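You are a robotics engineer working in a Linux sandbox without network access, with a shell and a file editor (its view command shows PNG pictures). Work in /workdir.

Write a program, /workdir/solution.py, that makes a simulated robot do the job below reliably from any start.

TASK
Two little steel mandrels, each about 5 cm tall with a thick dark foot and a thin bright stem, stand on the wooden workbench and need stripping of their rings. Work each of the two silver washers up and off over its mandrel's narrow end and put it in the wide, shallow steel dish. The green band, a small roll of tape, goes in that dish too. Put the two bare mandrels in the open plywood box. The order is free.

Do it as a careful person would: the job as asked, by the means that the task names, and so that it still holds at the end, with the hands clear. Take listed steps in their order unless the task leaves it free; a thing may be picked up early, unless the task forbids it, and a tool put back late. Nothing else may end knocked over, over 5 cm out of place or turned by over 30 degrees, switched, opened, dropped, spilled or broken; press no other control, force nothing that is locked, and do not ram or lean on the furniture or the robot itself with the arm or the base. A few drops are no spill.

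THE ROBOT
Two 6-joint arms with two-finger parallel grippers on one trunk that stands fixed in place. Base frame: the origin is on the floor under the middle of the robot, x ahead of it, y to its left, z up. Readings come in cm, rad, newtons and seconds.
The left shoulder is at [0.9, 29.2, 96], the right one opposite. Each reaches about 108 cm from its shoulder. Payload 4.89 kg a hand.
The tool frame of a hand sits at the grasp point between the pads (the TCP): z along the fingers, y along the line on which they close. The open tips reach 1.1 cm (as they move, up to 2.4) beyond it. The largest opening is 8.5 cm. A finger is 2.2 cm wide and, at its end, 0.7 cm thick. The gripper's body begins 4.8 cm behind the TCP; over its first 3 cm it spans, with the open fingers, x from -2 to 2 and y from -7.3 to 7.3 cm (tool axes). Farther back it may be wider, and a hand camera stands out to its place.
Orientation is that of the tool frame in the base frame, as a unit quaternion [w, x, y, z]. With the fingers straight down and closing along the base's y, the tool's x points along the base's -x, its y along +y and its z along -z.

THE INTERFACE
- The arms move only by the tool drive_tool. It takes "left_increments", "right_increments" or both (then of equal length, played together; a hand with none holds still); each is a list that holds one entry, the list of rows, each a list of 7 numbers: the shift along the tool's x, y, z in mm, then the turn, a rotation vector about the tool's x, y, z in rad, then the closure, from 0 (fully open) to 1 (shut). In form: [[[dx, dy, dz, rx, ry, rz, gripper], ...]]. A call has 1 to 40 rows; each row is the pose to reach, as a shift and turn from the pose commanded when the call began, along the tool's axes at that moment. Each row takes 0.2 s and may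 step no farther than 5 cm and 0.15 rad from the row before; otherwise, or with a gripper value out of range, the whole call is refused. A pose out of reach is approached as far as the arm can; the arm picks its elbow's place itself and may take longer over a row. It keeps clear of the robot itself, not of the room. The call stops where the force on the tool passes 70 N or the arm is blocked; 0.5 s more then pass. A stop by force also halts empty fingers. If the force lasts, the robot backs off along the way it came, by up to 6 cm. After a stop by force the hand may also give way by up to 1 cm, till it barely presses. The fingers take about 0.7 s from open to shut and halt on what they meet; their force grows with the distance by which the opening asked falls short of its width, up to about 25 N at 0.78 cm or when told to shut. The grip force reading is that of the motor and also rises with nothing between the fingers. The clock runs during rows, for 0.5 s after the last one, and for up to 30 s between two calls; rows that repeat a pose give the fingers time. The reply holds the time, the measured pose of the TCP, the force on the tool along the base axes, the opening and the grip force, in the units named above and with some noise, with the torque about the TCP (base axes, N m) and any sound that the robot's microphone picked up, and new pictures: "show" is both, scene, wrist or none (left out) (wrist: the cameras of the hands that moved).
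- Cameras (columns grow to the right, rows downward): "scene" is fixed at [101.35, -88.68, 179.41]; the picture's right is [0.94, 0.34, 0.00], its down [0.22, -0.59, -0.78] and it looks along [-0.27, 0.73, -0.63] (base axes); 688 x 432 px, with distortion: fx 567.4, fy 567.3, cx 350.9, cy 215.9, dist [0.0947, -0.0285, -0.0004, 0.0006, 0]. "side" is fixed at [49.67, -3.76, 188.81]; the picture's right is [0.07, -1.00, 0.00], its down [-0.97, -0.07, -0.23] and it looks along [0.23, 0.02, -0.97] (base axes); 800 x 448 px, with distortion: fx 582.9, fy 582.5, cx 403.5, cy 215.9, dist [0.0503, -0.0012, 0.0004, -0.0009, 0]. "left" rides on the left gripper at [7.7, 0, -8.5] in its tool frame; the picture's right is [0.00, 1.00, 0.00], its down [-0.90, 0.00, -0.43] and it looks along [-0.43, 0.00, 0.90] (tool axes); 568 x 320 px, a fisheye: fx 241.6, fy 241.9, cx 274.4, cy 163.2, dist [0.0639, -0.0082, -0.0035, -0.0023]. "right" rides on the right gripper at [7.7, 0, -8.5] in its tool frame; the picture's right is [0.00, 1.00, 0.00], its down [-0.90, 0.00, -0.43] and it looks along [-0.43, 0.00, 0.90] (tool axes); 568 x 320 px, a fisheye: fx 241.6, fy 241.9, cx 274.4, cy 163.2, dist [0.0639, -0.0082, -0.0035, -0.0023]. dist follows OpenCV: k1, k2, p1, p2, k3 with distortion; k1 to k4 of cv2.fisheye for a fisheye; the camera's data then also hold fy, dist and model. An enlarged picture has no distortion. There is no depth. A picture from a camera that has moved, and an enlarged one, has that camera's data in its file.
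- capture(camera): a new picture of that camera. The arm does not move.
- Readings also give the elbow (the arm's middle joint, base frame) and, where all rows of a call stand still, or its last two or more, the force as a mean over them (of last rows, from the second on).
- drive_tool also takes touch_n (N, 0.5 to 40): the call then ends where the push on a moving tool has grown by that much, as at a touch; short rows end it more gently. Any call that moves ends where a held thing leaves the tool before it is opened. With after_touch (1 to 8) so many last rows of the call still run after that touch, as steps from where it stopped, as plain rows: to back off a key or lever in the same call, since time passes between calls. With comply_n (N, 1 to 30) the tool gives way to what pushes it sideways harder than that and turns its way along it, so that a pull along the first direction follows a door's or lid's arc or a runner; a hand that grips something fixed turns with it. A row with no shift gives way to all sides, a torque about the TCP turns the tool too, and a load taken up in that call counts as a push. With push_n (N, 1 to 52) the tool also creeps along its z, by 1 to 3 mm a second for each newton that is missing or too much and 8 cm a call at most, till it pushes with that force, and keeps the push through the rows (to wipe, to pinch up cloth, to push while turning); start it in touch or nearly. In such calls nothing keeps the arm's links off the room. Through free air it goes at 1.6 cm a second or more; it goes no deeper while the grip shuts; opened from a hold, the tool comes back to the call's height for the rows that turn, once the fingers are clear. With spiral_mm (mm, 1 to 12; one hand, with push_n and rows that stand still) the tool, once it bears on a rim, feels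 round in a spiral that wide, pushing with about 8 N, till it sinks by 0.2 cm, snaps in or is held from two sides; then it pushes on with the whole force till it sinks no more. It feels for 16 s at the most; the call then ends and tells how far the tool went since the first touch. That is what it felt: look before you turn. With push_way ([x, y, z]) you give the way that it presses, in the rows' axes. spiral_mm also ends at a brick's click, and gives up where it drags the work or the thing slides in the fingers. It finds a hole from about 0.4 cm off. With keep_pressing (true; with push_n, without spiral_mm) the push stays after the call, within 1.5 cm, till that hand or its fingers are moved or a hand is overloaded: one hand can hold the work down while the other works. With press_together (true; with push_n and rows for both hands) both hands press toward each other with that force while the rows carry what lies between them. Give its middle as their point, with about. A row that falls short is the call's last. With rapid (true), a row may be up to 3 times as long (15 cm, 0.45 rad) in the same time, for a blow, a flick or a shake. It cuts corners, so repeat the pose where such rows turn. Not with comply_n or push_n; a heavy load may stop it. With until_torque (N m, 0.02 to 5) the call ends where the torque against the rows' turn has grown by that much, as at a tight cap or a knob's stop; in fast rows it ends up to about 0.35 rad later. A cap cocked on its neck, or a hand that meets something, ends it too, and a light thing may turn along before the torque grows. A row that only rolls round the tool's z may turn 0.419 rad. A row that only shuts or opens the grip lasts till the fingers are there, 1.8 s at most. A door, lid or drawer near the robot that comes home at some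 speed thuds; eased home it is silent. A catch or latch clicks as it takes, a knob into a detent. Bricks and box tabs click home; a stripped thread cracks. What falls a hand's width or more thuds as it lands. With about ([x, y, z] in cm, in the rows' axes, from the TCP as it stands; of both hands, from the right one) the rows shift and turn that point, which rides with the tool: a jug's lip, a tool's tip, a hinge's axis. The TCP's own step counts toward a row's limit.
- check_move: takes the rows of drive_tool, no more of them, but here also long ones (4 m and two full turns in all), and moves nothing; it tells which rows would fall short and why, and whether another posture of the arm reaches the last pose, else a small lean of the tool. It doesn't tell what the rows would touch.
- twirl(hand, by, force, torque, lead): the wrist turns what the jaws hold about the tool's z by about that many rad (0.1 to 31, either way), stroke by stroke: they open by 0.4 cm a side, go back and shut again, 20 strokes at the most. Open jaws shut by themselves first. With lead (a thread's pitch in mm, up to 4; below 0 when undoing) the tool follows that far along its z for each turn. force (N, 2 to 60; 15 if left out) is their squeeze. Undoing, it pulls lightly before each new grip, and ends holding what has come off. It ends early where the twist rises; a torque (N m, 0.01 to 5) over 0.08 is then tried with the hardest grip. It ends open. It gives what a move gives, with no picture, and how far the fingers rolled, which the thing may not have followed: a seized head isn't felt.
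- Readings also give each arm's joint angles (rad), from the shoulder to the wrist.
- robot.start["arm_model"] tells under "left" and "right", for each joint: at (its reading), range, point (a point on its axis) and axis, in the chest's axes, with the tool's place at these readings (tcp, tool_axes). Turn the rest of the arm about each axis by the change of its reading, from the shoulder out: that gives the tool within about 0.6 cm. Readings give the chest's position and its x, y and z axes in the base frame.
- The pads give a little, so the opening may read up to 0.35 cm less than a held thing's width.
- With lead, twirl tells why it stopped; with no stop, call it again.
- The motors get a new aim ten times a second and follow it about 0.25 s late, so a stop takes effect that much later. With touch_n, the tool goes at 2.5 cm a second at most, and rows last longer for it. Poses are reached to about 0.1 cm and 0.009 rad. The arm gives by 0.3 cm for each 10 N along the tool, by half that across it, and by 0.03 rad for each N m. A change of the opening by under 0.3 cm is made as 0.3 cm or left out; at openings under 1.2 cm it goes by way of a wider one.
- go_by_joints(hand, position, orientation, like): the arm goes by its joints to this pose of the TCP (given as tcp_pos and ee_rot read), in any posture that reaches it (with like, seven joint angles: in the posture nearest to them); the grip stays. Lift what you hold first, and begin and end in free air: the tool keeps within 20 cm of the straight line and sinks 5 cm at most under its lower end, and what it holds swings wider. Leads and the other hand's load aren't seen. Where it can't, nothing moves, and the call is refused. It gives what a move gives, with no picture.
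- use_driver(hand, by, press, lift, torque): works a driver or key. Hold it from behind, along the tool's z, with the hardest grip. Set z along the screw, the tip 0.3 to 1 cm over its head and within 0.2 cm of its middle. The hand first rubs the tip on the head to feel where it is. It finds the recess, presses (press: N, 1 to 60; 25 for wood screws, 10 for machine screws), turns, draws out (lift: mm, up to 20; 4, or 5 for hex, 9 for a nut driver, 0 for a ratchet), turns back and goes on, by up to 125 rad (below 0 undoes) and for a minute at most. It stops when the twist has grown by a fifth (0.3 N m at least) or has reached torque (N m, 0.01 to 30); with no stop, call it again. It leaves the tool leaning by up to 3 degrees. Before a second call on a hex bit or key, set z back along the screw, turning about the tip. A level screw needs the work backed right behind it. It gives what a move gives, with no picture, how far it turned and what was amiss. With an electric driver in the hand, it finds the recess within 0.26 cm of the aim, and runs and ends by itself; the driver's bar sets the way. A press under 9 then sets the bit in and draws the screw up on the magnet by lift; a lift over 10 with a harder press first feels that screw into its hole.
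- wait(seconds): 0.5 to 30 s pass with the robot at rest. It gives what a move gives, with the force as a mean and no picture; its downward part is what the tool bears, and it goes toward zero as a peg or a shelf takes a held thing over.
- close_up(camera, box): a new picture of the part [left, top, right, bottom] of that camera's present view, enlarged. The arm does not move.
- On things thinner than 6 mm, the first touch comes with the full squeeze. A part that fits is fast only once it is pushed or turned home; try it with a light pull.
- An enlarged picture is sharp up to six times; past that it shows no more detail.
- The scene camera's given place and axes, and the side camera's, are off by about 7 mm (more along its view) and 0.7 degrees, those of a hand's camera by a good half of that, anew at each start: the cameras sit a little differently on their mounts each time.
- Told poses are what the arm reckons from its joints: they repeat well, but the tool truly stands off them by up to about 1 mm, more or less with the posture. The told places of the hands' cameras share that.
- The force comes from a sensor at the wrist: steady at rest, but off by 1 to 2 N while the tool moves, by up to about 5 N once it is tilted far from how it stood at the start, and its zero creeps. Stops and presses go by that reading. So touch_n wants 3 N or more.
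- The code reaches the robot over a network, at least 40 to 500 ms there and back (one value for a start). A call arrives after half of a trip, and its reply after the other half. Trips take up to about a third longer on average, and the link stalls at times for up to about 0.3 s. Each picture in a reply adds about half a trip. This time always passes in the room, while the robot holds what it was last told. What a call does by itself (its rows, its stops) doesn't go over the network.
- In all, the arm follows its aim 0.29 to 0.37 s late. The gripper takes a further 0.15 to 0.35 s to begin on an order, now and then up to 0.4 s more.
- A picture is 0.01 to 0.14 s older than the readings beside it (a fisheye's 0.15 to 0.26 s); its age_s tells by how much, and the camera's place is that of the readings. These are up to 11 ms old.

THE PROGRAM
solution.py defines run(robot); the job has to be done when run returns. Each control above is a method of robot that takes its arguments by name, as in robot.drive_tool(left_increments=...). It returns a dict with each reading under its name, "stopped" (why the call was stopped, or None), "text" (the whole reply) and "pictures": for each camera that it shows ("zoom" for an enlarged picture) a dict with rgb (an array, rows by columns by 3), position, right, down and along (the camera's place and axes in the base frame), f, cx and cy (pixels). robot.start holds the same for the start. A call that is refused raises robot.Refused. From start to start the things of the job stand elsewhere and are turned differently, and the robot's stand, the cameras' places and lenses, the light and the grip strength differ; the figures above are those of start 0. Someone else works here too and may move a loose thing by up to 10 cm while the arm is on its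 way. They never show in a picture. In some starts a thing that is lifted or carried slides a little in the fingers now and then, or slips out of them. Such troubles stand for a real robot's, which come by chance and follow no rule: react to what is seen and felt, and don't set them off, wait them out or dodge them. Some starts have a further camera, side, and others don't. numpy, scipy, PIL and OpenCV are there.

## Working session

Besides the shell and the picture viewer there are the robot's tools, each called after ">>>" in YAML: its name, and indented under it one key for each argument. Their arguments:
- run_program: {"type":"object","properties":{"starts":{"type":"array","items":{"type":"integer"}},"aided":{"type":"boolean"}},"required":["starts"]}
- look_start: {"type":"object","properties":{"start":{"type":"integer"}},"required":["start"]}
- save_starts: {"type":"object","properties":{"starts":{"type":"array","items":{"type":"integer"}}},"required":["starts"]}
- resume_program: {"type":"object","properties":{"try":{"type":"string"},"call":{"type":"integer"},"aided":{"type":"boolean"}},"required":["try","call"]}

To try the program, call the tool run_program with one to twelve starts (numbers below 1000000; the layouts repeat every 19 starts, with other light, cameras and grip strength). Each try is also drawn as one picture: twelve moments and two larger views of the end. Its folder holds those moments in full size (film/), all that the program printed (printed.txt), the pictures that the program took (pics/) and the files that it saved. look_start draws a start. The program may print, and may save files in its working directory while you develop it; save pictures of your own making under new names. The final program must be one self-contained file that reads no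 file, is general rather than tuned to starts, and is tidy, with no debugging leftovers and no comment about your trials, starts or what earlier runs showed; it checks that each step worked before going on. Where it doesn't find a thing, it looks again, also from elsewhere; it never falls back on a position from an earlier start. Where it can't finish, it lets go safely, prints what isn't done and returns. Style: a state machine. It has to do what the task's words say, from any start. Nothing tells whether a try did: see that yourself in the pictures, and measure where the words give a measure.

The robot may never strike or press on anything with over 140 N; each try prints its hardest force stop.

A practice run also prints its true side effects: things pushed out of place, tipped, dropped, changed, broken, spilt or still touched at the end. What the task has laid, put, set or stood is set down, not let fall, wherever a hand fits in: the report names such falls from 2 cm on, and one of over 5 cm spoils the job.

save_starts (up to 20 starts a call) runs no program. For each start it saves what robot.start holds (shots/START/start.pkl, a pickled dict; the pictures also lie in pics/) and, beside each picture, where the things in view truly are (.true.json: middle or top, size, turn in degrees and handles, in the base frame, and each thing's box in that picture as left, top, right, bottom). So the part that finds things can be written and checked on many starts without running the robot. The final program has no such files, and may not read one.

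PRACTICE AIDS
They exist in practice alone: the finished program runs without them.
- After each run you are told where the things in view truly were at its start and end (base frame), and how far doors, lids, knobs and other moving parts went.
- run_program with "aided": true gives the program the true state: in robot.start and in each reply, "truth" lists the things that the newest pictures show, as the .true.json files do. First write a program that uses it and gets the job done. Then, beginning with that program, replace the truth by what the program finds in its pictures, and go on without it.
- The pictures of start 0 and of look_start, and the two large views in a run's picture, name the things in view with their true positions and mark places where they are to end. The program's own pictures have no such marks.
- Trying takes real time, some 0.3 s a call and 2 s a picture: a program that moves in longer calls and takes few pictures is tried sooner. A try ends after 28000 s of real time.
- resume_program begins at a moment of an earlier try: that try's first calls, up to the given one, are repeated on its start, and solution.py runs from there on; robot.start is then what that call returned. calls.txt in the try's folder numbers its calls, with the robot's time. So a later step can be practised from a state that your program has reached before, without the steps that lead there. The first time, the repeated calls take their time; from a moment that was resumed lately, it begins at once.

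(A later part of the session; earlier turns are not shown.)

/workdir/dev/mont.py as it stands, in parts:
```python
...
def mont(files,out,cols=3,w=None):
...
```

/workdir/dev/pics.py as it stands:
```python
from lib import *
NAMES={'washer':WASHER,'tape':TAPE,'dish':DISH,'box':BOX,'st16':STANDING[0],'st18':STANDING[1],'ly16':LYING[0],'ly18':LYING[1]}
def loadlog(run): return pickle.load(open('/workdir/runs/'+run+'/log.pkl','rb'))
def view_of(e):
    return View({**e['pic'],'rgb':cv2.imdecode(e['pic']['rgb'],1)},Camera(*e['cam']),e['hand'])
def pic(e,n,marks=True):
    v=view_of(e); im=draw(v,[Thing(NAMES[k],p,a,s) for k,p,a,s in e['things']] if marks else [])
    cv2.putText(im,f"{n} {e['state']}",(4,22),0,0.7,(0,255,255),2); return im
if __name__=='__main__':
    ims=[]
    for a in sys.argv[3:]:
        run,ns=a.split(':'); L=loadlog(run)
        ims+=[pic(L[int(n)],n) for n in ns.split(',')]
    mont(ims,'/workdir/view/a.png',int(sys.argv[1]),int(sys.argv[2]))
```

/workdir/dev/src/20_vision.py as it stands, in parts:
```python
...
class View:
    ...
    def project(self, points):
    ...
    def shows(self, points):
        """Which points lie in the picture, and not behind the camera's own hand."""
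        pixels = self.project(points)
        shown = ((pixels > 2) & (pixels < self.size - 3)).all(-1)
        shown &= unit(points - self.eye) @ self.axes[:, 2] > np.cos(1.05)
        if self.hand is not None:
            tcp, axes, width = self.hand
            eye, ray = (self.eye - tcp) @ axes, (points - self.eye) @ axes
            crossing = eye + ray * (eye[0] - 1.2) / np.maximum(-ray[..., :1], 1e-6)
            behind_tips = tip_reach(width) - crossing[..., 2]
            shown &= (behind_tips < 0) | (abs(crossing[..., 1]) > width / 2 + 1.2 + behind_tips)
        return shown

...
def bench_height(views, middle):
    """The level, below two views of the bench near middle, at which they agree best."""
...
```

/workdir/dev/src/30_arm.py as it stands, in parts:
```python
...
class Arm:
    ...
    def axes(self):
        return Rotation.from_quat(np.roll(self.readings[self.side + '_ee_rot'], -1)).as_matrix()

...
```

View /workdir/view/a.png

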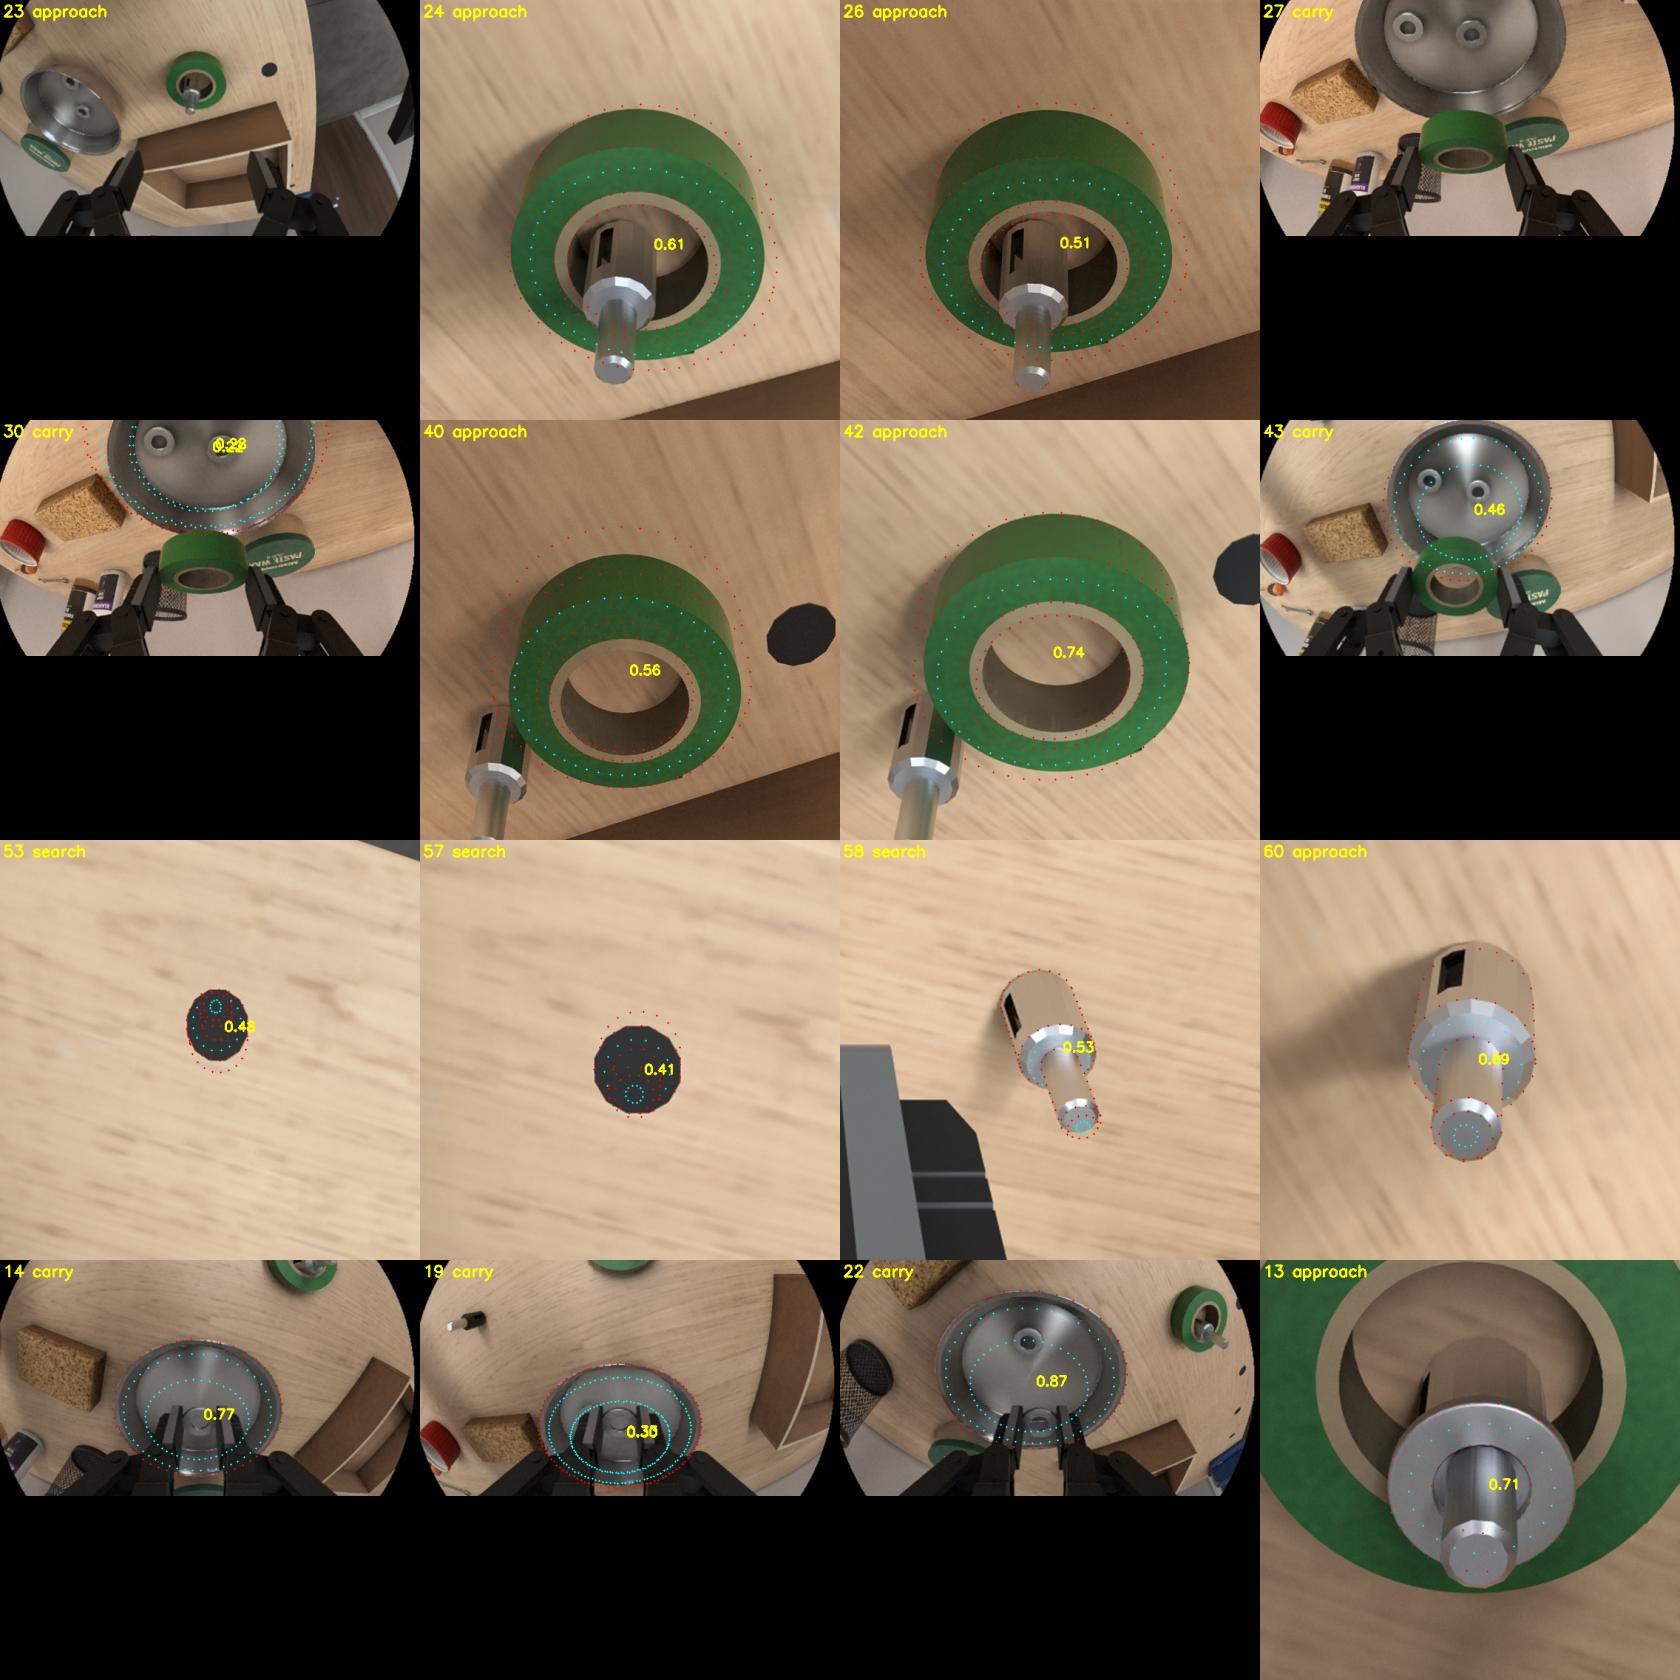

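```bash
cd /workdir/dev; python - <<'E'
import re
p='src/20_vision.py'; s=open(p).read()
s=s.replace("""            shown &= (behind_tips < 0) | (abs(crossing[..., 1]) > width / 2 + 1.2 + behind_tips)""","""            finger = np.interp(behind_tips, (0, 1.2, 3.5, 4.3, 6), (0.9, 1.6, 1.9, 3.4, 7))
            shown &= (behind_tips < 0) | (abs(crossing[..., 1]) > width / 2 + finger)""")
open(p,'w').write(s)
E
cat > t6.py <<'E'
from pics import *
for run in ('007_start0','007_start4','007_start16'):
    L=loadlog(run); full=[e for e in L if e['pic'].get('model')=='fisheye']
    vs=[view_of(e) for e in full[:5]]; print([v.eye for v in vs])
    print(bench_height([vs[1],vs[3]],np.array([72,0,0])),bench_height([vs[3],vs[4]],np.array([72,-10,0])))
ims=[]
for run,n in (('007_start0',19),('007_start0',6),('007_start16',27),('007_start16',59)):
    v=view_of(loadlog(run)[n]); im=v.picture['rgb'][:,:,::-1].copy()
    a,b=np.meshgrid(np.arange(-1.3,1.3,.012),np.arange(-.8,.8,.012)); t=np.hypot(a,b)+1e-9
    P=v.eye+20*np.stack([np.sin(t)*a/t,np.sin(t)*b/t,np.cos(t)],-1).reshape(-1,3)@v.axes.T
    for u in v.project(P[~v.shows(P)]).round().astype(int):
        if 0<=u[0]<568 and 0<=u[1]<320: im[u[1],u[0]]=(0,0,255)
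    ims.append(im)
mont(ims,'../view/a.png',2,760)
E
python t6.py
```

```text
[array([ 58.2 ,  14.13, 126.65]), array([ 57.7 ,  13.88, 127.42]), array([ 58.43, -14.04, 126.72]), array([ 58.37, -13.78, 125.93]), array([ 67.46, -11.81, 125.57])]
88.23346231567103 88.02308919207313
[array([ 58.26,  13.92, 133.8 ]), array([ 58.49,  13.81, 132.79]), array([ 58.34, -13.92, 133.79]), array([ 58.37, -14.13, 133.76]), array([ 67.69, -12.05, 126.09])]
88.13771573562374 87.23834287370892
[array([ 58.47,  13.95, 130.3 ]), array([ 58.49,  13.9 , 129.65]), array([ 58.17, -13.91, 130.22]), array([ 57.94, -13.37, 130.32]), array([ 67.12, -11.5 , 127.32])]
89.19763890425297 88.96883623837132
```

View /workdir/view/a.png

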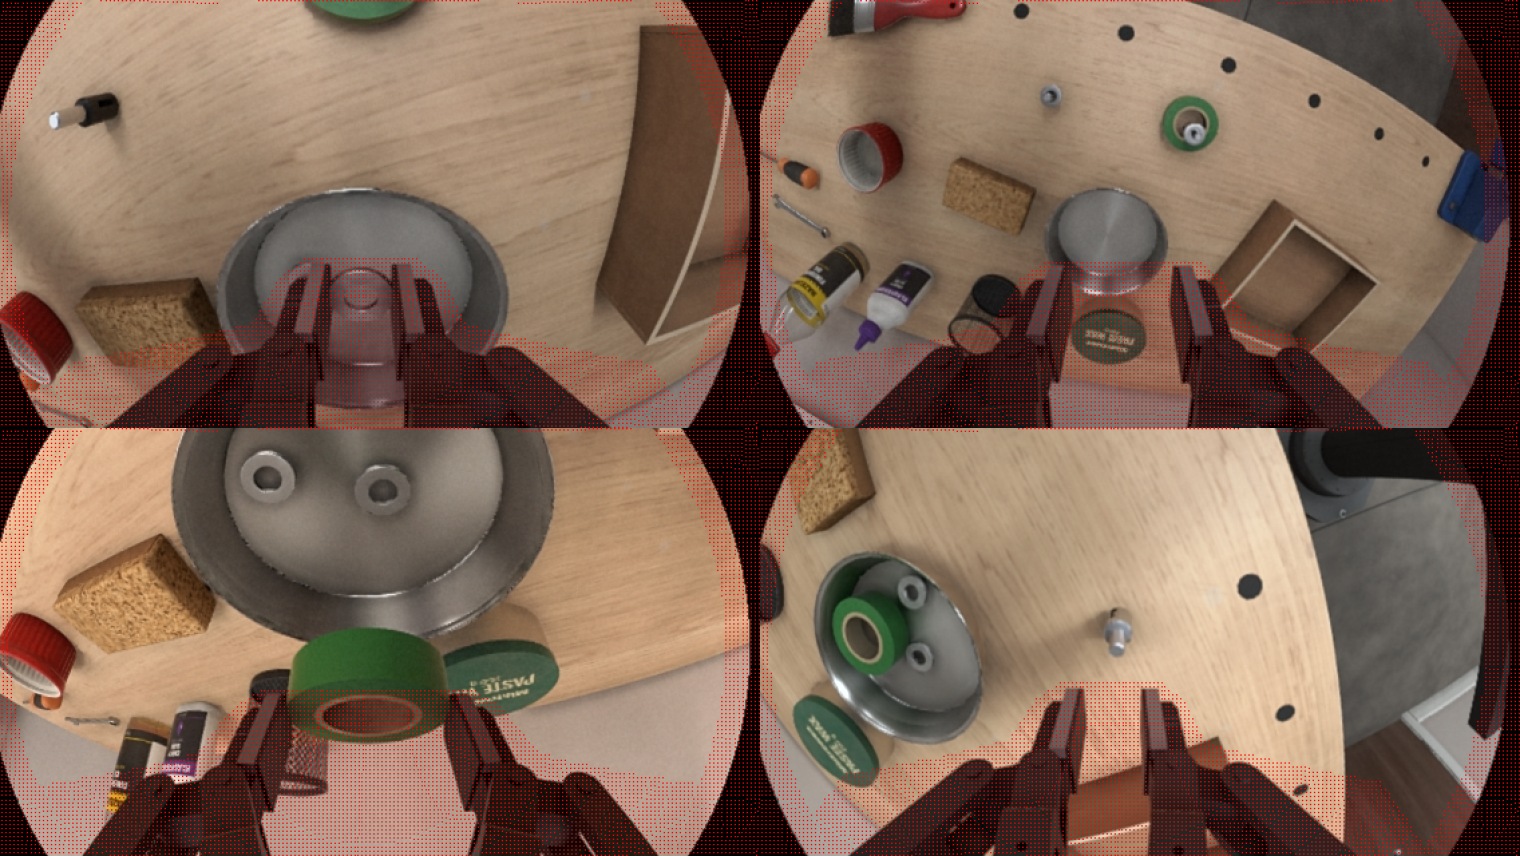

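```bash
cd /workdir && ls dev dev/src runs && cat dev/build.sh && cat dev/src/00_head.py dev/src/10_shapes.py
```

```text
dev:
aided1.py
aided2.py
base0.py
base1.py
build.sh
cal.pkl
cal2.pkl
cams.pkl
data.py
debug_tail.py
fing.pkl
lib.py
mont.py
pics.py
showlog.py
src
t1.py
t2.py
t3.py
t4.py
t5.py
t6.py
t_cal.py
t_geo.py
t_geo2.py
t_prof.py
t_wash.py
v0.py

dev/src:
00_head.py
10_shapes.py
20_vision.py
30_arm.py
40_plan.py
50_job.py

runs:
002_start0
003_start0
004_start1
004_start10
004_start2
004_start3
004_start4
004_start5
004_start6
004_start7
004_start8
004_start9
005_start11
005_start12
005_start13
005_start14
005_start15
005_start16
005_start17
005_start18
005_start19
005_start20
005_start21
005_start22
006_start23
006_start24
006_start25
006_start26
006_start27
006_start28
006_start29
006_start30
007_start0
007_start16
007_start4
#!/bin/bash
cd /workdir; cat dev/src/*.py > solution.py; for f in "$@"; do cat dev/$f.py >> solution.py; done; python -c "import ast;ast.parse(open('solution.py').read())" && wc -l solution.py
"""Strip two mandrels: washers and tape go in the steel dish, the bare mandrels in the plywood box.

Everything is found with the hands' cameras, by matching simple models of the things against
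the edges and colours of a picture. Lengths are in cm and angles in rad, in the base frame.
"""
from dataclasses import dataclass, field, replace
from enum import Enum, auto
from itertools import product

import cv2
import numpy as np
from scipy.ndimage import distance_transform_edt, maximum_filter
from scipy.optimize import least_squares
from scipy.spatial.transform import Rotation

UP = np.array([0.0, 0.0, 1.0])


def unit(vectors):
    return vectors / (np.linalg.norm(vectors, axis=-1, keepdims=True) + 1e-12)


def turn(vector):
    return Rotation.from_rotvec(vector).as_matrix()


def apart(a, b):
    """Distance between two points as seen from above."""
    return np.hypot(a[0] - b[0], a[1] - b[1])


def ramp(values, low, high):
    return np.clip((values - low) / (high - low), 0, 1)


# ---------------------------------------------------------------- what the things look like

STEEL, GREEN, DARK, WOOD = range(4)


def ring(radius, height):
    """Points on a level circle; each row holds a point and the edge's direction there."""
    angles = np.linspace(0, 2 * np.pi, int(np.clip(24 * radius, 12, 48)), endpoint=False)
    cos, sin, zero = np.cos(angles), np.sin(angles), 0 * angles
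    return np.column_stack([radius * cos, radius * sin, zero + height, -sin, cos, zero])


def line(start, end, count):
    """Points on a straight edge, in the same form."""
    along = unit(np.subtract(end, start))
    return np.hstack([np.linspace(start, end, count), np.tile(along, (count, 1))])


def rectangle(half_x, half_y, height):
    corners = [(half_x, half_y, height), (-half_x, half_y, height),
               (-half_x, -half_y, height), (half_x, -half_y, height)]
    return np.vstack([line(corners[k - 1], corners[k], 16)[1:-1] for k in range(4)])


class Shape:
    """Edges and coloured patches of a thing, about the middle of its underside.

    grain is how finely it is searched for, and yaws are the turns in which it looks different.
    """

    def __init__(self, edges, patches, grain, yaws=(0.0,), bulk=None):
        self.edges, self.grain, self.yaws = np.vstack(edges), grain, yaws
        self.spots = np.vstack([points[:, :3] for _, points in patches] or [np.zeros((0, 3))])
        self.colours = np.array([colour for colour, points in patches for _ in points], int)
        self.points = np.vstack(bulk or edges)[:, :3]

    def solid(self, points):
        return np.zeros(points.shape[:-1], bool)

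    def outline(self, eye):
        return self.edges

    def in_sight(self, points, eye):
        path = points[:, None] + np.geomspace(0.1, 5, 16)[:, None] * unit(eye - points)[:, None]
        return ~self.solid(path).any(1)

    def marks(self, eye):
        """Edge points, edge directions, colour spots and their colours that show from eye."""
        edges = self.outline(eye)
        edges, seen = edges[self.in_sight(edges[:, :3], eye)], self.in_sight(self.spots, eye)
        return edges[:, :3], edges[:, 3:], self.spots[seen], self.colours[seen]


class Turned(Shape):
    """A round part with a profile of (radius, height): it has flanks and hides its far side."""

    def __init__(self, profile, edges, patches, grain, bore=0.0):
        super().__init__(edges, patches, grain)
        self.profile, self.bore = profile, bore

    def solid(self, points):
        radii, heights = np.transpose(self.profile)
        radius = np.hypot(points[..., 0], points[..., 1])
        skin = np.interp(points[..., 2], heights, radii, left=0, right=0)
        return (self.bore < radius) & (radius < skin - 0.02)

    def outline(self, eye):
        side, edges = np.cross(UP, unit(eye)), [self.edges]
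        for (radius, low), (other, high) in zip(self.profile, self.profile[1:]):
            if radius == other:
                count = int(1 + 6 * (high - low) * np.linalg.norm(side))
                edges += [line(flank + low * UP, flank + high * UP, count)
                          for flank in (radius * unit(side), -radius * unit(side))]
        return np.vstack(edges)


class Lying(Turned):
    """A turned part on its side, with its axis along x."""
    LAID = turn([0, np.pi / 2, 0]).T

    def __init__(self, profile, edges, patches, grain):
        super().__init__(profile, edges, patches, grain)
        self.origin = np.array([-profile[-1][1] / 2, 0, max(profile)[0]])
        self.points = self.points @ self.LAID + self.origin
        self.yaws = np.arange(24) * np.pi / 12

    def marks(self, eye):
        edges, directions, spots, colours = super().marks(self.LAID @ (eye - self.origin))
        return (edges @ self.LAID + self.origin, directions @ self.LAID,
                spots @ self.LAID + self.origin, colours)


class Crate(Shape):
    """The box, whose walls hide the far edges of its underside."""

    def solid(self, points):
        return (abs(points[..., :2]) < BOX_OUTSIDE - 0.02).all(-1) & (points[..., 2] < BOX_HEIGHT)


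def mandrel_profile(radius):
    foot, top = 3 * radius, 5.5 * radius
    return [(radius - 0.1, 0), (radius, 0.15), (radius, foot - 0.3), (radius - 0.18, foot),
            (STEM_RADIUS, foot), (STEM_RADIUS, top - 0.18), (STEM_RADIUS - 0.11, top)]


def standing_mandrel(radius, colour):
    profile = mandrel_profile(radius)
    patches = [(STEEL, ring(0.15, 5.5 * radius)), (colour, ring(radius - 0.2, 3 * radius))]
    return Turned(profile, [ring(*profile[k]) for k in (1, 2, 4, 5, 6)], patches, 0.08)


def lying_mandrel(radius, colour):
    profile, foot, top = mandrel_profile(radius), 3 * radius, 5.5 * radius
    patches = [(colour, line((-radius, 0, 0.4), (-radius, 0, foot - 0.5), 8)),
               (STEEL, line((-STEM_RADIUS, 0, foot + 0.4), (-STEM_RADIUS, 0, top - 0.4), 8))]
    return Lying(profile, [ring(*profile[k]) for k in (0, 3, 6)], patches, 0.08)


def finger_pads(width):
    """The two pads as their own camera sees them, in the tool frame."""
    inner = width / 2 + 0.04
    seam, outer, tip = inner + 0.16, inner + 0.68, tip_reach(width) - 0.24
    root = tip - 3.49
    sides = [((1.1, seam, tip - 0.1), (1.1, seam, root + 0.1), 14),
             ((1.1, outer, tip - 0.1), (1.1, outer, root + 0.1), 14),
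             ((-1.12, inner, tip - 0.5), (-1.12, inner, root + 0.1), 14),
             ((1.1, inner + 0.1, tip), (1.1, outer - 0.05, tip), 10),
             ((1.1, seam + 0.05, root), (1.1, outer - 0.05, root), 10),
             ((-1.12, inner + 0.03, root), (-1.12, seam + 0.1, root), 6)]
    return Shape([line(np.multiply(a, [1, s, 1]), np.multiply(b, [1, s, 1]), count)
                  for a, b, count in sides for s in (-1, 1)], [], 0.04)


MANDREL_FEET, STEM_RADIUS = ((0.8, DARK), (0.9, STEEL)), 0.44
WASHER_RADIUS, WASHER_BORE, WASHER_HEIGHT = 1.2, 0.63, 0.26
TAPE_RADIUS, TAPE_CORE, TAPE_BORE, TAPE_HEIGHT = 3.12, 2.07, 1.74, 1.88
DISH_RADIUS, DISH_INSIDE, DISH_FLOOR, DISH_HEIGHT = 7.5, 6.1, 1.35, 4.1
BOX_OUTSIDE, BOX_INSIDE = np.array([10.5, 8.75]), np.array([9.9, 8.15])
BOX_FLOOR, BOX_HEIGHT = 0.5, 6.3

STANDING = [standing_mandrel(*foot) for foot in MANDREL_FEET]
LYING = [lying_mandrel(*foot) for foot in MANDREL_FEET]
WASHER = Shape([ring(WASHER_RADIUS, WASHER_HEIGHT), ring(WASHER_BORE, WASHER_HEIGHT)],
               [(STEEL, ring(0.92, WASHER_HEIGHT))], 0.08)
TAPE = Turned([(TAPE_RADIUS, 0), (TAPE_RADIUS, TAPE_HEIGHT)],
              [ring(TAPE_RADIUS, 0)] + [ring(r, TAPE_HEIGHT) for r in (TAPE_RADIUS, TAPE_CORE, TAPE_BORE)],
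              [(GREEN, ring(2.6, TAPE_HEIGHT))], 0.1, TAPE_BORE)
DISH = Shape([ring(DISH_RADIUS, DISH_HEIGHT)], [(STEEL, ring(r, DISH_HEIGHT)) for r in (4.5, 6.5)], 0.25,
             bulk=[ring(DISH_RADIUS, DISH_HEIGHT), ring(DISH_INSIDE + 0.4, DISH_FLOOR + 0.8)])
BOX = Crate([rectangle(*BOX_INSIDE, BOX_HEIGHT), rectangle(*BOX_OUTSIDE, BOX_HEIGHT), rectangle(*BOX_OUTSIDE, 0)],
            [(WOOD, rectangle(*BOX_INSIDE + 0.3, BOX_HEIGHT))], 0.3, np.arange(52) * np.pi / 52)


@dataclass(eq=False)
class Thing:
    """A shape at a place; score tells how well a picture bears that out, from 0 to 1."""
    shape: Shape
    place: np.ndarray
    axes: np.ndarray = field(default_factory=lambda: np.eye(3))
    score: float = 0.0

    @property
    def points(self):
        return self.shape.points @ self.axes.T + self.place

    @property
    def middle(self):
        return self.place + UP * (self.shape.points[:, 2].min() + self.shape.points[:, 2].max()) / 2

    def marks(self, eye):
        edges, directions, spots, colours = self.shape.marks((eye - self.place) @ self.axes)
        return (edges @ self.axes.T + self.place, directions @ self.axes.T,
                spots @ self.axes.T + self.place, colours)
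```

```bash
cd /workdir && cat dev/src/20_vision.py
```

```text
# ---------------------------------------------------------------- finding them in pictures

def sample(image, pixels):
    pixels = pixels.astype(np.float32)
    return cv2.remap(image, pixels[..., 0], pixels[..., 1], cv2.INTER_LINEAR,
                     borderMode=cv2.BORDER_REPLICATE)


def blur(image, sigma):
    return cv2.GaussianBlur(image, (0, 0), sigma)


class View:
    """A picture from a hand's camera, as log tones: brightness, warmth and greenness."""

    def __init__(self, picture, camera, hand=None):
        told = Rotation.from_matrix(
            np.column_stack([picture['right'], picture['down'], picture['along']])).as_matrix()
        self.picture, self.camera, self.hand = picture, camera, hand
        self.eye = picture['position'] + told @ camera.shift
        self.axes = told @ camera.twist
        self.size = np.array(picture['rgb'].shape[1::-1])
        red, green, blue = np.log(picture['rgb'].astype(np.float32) + 4).transpose(2, 0, 1)
        self.tones = np.dstack([(red + green + blue) / 3, red - blue, green - (red + blue) / 2])

    def project(self, points):
        lens = self.picture
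        x, y, z = np.moveaxis((points - self.eye) @ self.axes, -1, 0)
        if lens.get('model') == 'fisheye':
            radius = np.hypot(x, y) + 1e-9
            angle = np.arctan2(radius, z)
            scale = angle * np.polyval([*lens['dist'][::-1], 1], angle ** 2) / radius
        else:
            scale = 1 / np.maximum(z, 1e-3)
        return np.stack([lens['cx'] + lens['f'] * scale * x,
                         lens['cy'] + lens.get('fy', lens['f']) * scale * y], -1)

    def shows(self, points):
        """Which points lie in the picture, and not behind the camera's own hand."""
        pixels = self.project(points)
        shown = ((pixels > 2) & (pixels < self.size - 3)).all(-1)
        shown &= unit(points - self.eye) @ self.axes[:, 2] > np.cos(1.05)
        if self.hand is not None:
            tcp, axes, width = self.hand
            eye, ray = (self.eye - tcp) @ axes, (points - self.eye) @ axes
            crossing = eye + ray * (eye[0] - 1.2) / np.maximum(-ray[..., :1], 1e-6)
            behind_tips = tip_reach(width) - crossing[..., 2]
            finger = np.interp(behind_tips, (0, 1.2, 3.5, 4.3, 6), (0.9, 1.6, 1.9, 3.4, 7))
            shown &= (behind_tips < 0) | (abs(crossing[..., 1]) > width / 2 + finger)
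        return shown

    def from_above(self, xs, ys, height):
        """The tones on a level grid, and which of its cells the picture shows."""
        grid = np.stack(np.broadcast_arrays(xs[:, None], ys[None, :], height), -1)
        pixels_per_cell = (xs[1] - xs[0]) * self.picture['f'] / (self.eye[2] - height)
        tones = blur(self.tones, max(0.3, 0.4 * pixels_per_cell))
        return sample(tones, self.project(grid)), self.shows(grid)

    def colours(self, tones):
        """How much each cell looks like STEEL, GREEN, DARK and WOOD, judged against the bench."""
        light, warmth, greenness = np.moveaxis(tones - self.camera.wood, -1, 0)
        green, cool = ramp(greenness, 0.15, 0.3), ramp(-warmth, 0.1, 0.25)
        steel = cool * (1 - green) * ramp(warmth, -0.9, -0.7) * ramp(light, -1.5, -1.1)
        return np.stack([steel, green, ramp(-light, 0.8, 1.2), 1 - cool])


@dataclass
class Camera:
    """How a hand's camera truly sits against its told place, and the bench's tones in it."""
    shift: np.ndarray = field(default_factory=lambda: np.zeros(3))
    twist: np.ndarray = field(default_factory=lambda: np.eye(3))
    wood: np.ndarray = field(default_factory=lambda: np.zeros(3))


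def edge_field(tones):
    """Edges as complex numbers: near 1 in size where clear, at twice the angle of their normal."""
    soft = blur(tones, 0.8)
    slope = (cv2.Sobel(soft, -1, 0, 1) + 1j * cv2.Sobel(soft, -1, 1, 0)) / 8
    square, power = (slope ** 2).sum(2), (abs(slope) ** 2).sum(2)
    return (blur(square.real, 1.2) + 1j * blur(square.imag, 1.2)) / (blur(power, 1.2) + 0.02 ** 2)


def scan(view, guesses, span):
    """Slide the guesses over the bench by up to span; gives the matches, best first."""
    eye, level = view.eye, guesses[0].middle[2]
    step = max(guesses[0].shape.grain, (eye[2] - level) / view.picture['f'])
    cell = step / 2
    shifts = step * np.arange(-int(span / step), int(span / step) + 1)

    def flatten(points):
        gain = (eye[2] - level) / (eye[2] - points[:, 2:])
        return eye[:2] + (points - eye)[:, :2] * gain, gain

    flat, gain = flatten(np.vstack([guess.points for guess in guesses]))
    corner = (flat - span * gain).min(0) - 1
    xs, ys = map(np.arange, corner, (flat + span * gain).max(0) + 1, (cell, cell))
    tones, shown = view.from_above(xs, ys, level)
    edges, colours = edge_field(tones) * shown, view.colours(tones) * shown

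    def cells(points, dx, dy):
        flat, gain = flatten(points)
        rows = np.rint((flat[:, :1] + gain * dx - corner[0]) / cell).astype(int)
        columns = np.rint((flat[:, 1:] + gain * dy - corner[1]) / cell).astype(int)
        return rows[:, :, None] * len(ys) + columns[:, None, :]

    def visible(index):
        return np.maximum(shown.take(index).sum(0), 0.5 * len(index))

    def match(guess, dx, dy):
        aside = np.array([dx.mean(), dy.mean(), 0])
        points, directions, spots, wanted = guess.marks(eye - aside)
        normals = np.cross(points + aside - eye, directions)[:, :2] @ [1, 1j]
        index = cells(points, dx, dy)
        agreement = np.einsum('n,nij->ij', normals.conj() / (normals + 1e-9), edges.take(index)).real
        score = agreement / visible(index)
        if len(spots):
            index = cells(spots, dx, dy)
            score *= colours.take(index + wanted[:, None, None] * shown.size).sum(0) / visible(index)
        return score

    scores = np.zeros((len(guesses), len(shifts), len(shifts)), np.float32)
    tile_count = 1 + int(10 * span / np.linalg.norm(guesses[0].middle - eye))
    for rows, columns in product(np.array_split(np.arange(len(shifts)), tile_count), repeat=2):
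        dx, dy = shifts[rows], shifts[columns]
        if shown.take(cells(guesses[0].points, dx[[0, -1]], dy[[0, -1]])).any():
            scores[:, rows[:, None], columns] = [match(guess, dx, dy) for guess in guesses]
    best = scores.max(0)
    peaks = np.argwhere(best == maximum_filter(best, 1 + 2 * int(min(span, 1) / step)))
    matches = []
    for i, j in sorted(peaks, key=lambda peak: -best[tuple(peak)])[:20]:
        guess = guesses[scores[:, i, j].argmax()]
        matches.append(replace(guess, place=guess.place + [shifts[i], shifts[j], 0], score=best[i, j]))
    return matches


def snap(view, thing, pivot, spread):
    """Shift a thing and turn it about pivot till its edges lie on those of the picture.

    spread holds how far it may be off: three shifts and three turns.
    """
    points, directions, _, _ = thing.marks(view.eye)
    shown = view.shows(points)
    points, directions = points[shown], directions[shown]
    soft, change = blur(view.tones, 0.8), np.zeros(6)
    grain = thing.shape.grain * view.picture['f'] / np.linalg.norm(thing.middle - view.eye)

    def pixels(change, points=points):
        return view.project((points - pivot) @ turn(change[3:]).T + pivot + change[:3])

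    for reach in np.maximum(grain * np.array([1.5, 0.8, 0.5]), 2):
        here = pixels(change)
        normals = unit(pixels(change, points + 0.01 * directions) - here) @ [[0, 1], [-1, 0]]
        offsets = np.arange(-reach, reach + 0.1, 0.25)
        across = here[:, None] + offsets[:, None] * normals[:, None]
        contrast = np.linalg.norm(sample(soft, across + normals[:, None] / 2)
                                  - sample(soft, across - normals[:, None] / 2), axis=2)
        best = np.arange(len(here)), np.argmax(contrast * np.exp(-0.5 * (offsets / reach) ** 2), 1)
        goals, weights = across[best], ramp(contrast[best], 0, 0.05)

        def misses(change):
            return np.r_[weights * ((pixels(change) - goals) * normals).sum(1), 0.5 * change / spread]

        change = least_squares(misses, change, loss='cauchy', f_scale=reach / 5, x_scale=spread, max_nfev=12).x
    twist = turn(change[3:])
    return replace(thing, place=twist @ (thing.place - pivot) + pivot + change[:3], axes=twist @ thing.axes)


def measure_camera(view, pads):
    """Where a camera truly sits, from a picture of its own finger pads; None if they don't match."""
    view.hand = None
    matches = [scan(view, [replace(pads, place=pads.place + rise * UP)], 1.8)[0]
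               for rise in np.arange(-2, 2.01, 0.1)]
    spread = np.array([0.5, 0.5, 0.5, 0.002, 0.002, 0.002])
    fits = [scan(view, [snap(view, match, view.eye, spread)], 0)[0]
            for match in sorted(matches, key=lambda match: -match.score)[:4]]
    best = max(fits, key=lambda fit: fit.score)
    if best.score < 0.55:
        return None
    undo = pads.axes @ best.axes.T
    eye = undo @ (view.eye - best.place) + pads.place
    return Camera((eye - view.eye) @ view.axes, view.axes.T @ undo @ view.axes)


def bench_height(views, middle):
    """The level, below two views of the bench near middle, at which they agree best."""
    xs, ys = (np.arange(-30, 30, 0.25) + value for value in middle[:2])

    def agreement(height):
        (a, shown_a), (b, shown_b) = (view.from_above(xs, ys, height) for view in views)
        a, b = (np.tanh(20 * (blur(t[..., 0], 1) - blur(t[..., 0], 4))) for t in (a, b))
        both = shown_a & shown_b
        return (a * b)[both].sum() / (both.sum() + 2000)

    rough = max(min(view.eye[2] for view in views) - np.arange(20, 70, 0.75), key=agreement)
    return max(rough + np.arange(-0.8, 0.81, 0.1), key=agreement)


def bench_tones(view, middle):
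    """The usual tones of the bench round middle."""
    xs, ys = (np.arange(-20, 20, 0.5) + value for value in middle[:2])
    tones, shown = view.from_above(xs, ys, middle[2])
    tones = tones[shown]
    return np.median(tones[tones[:, 0] > np.median(tones[:, 0])], axis=0)
```

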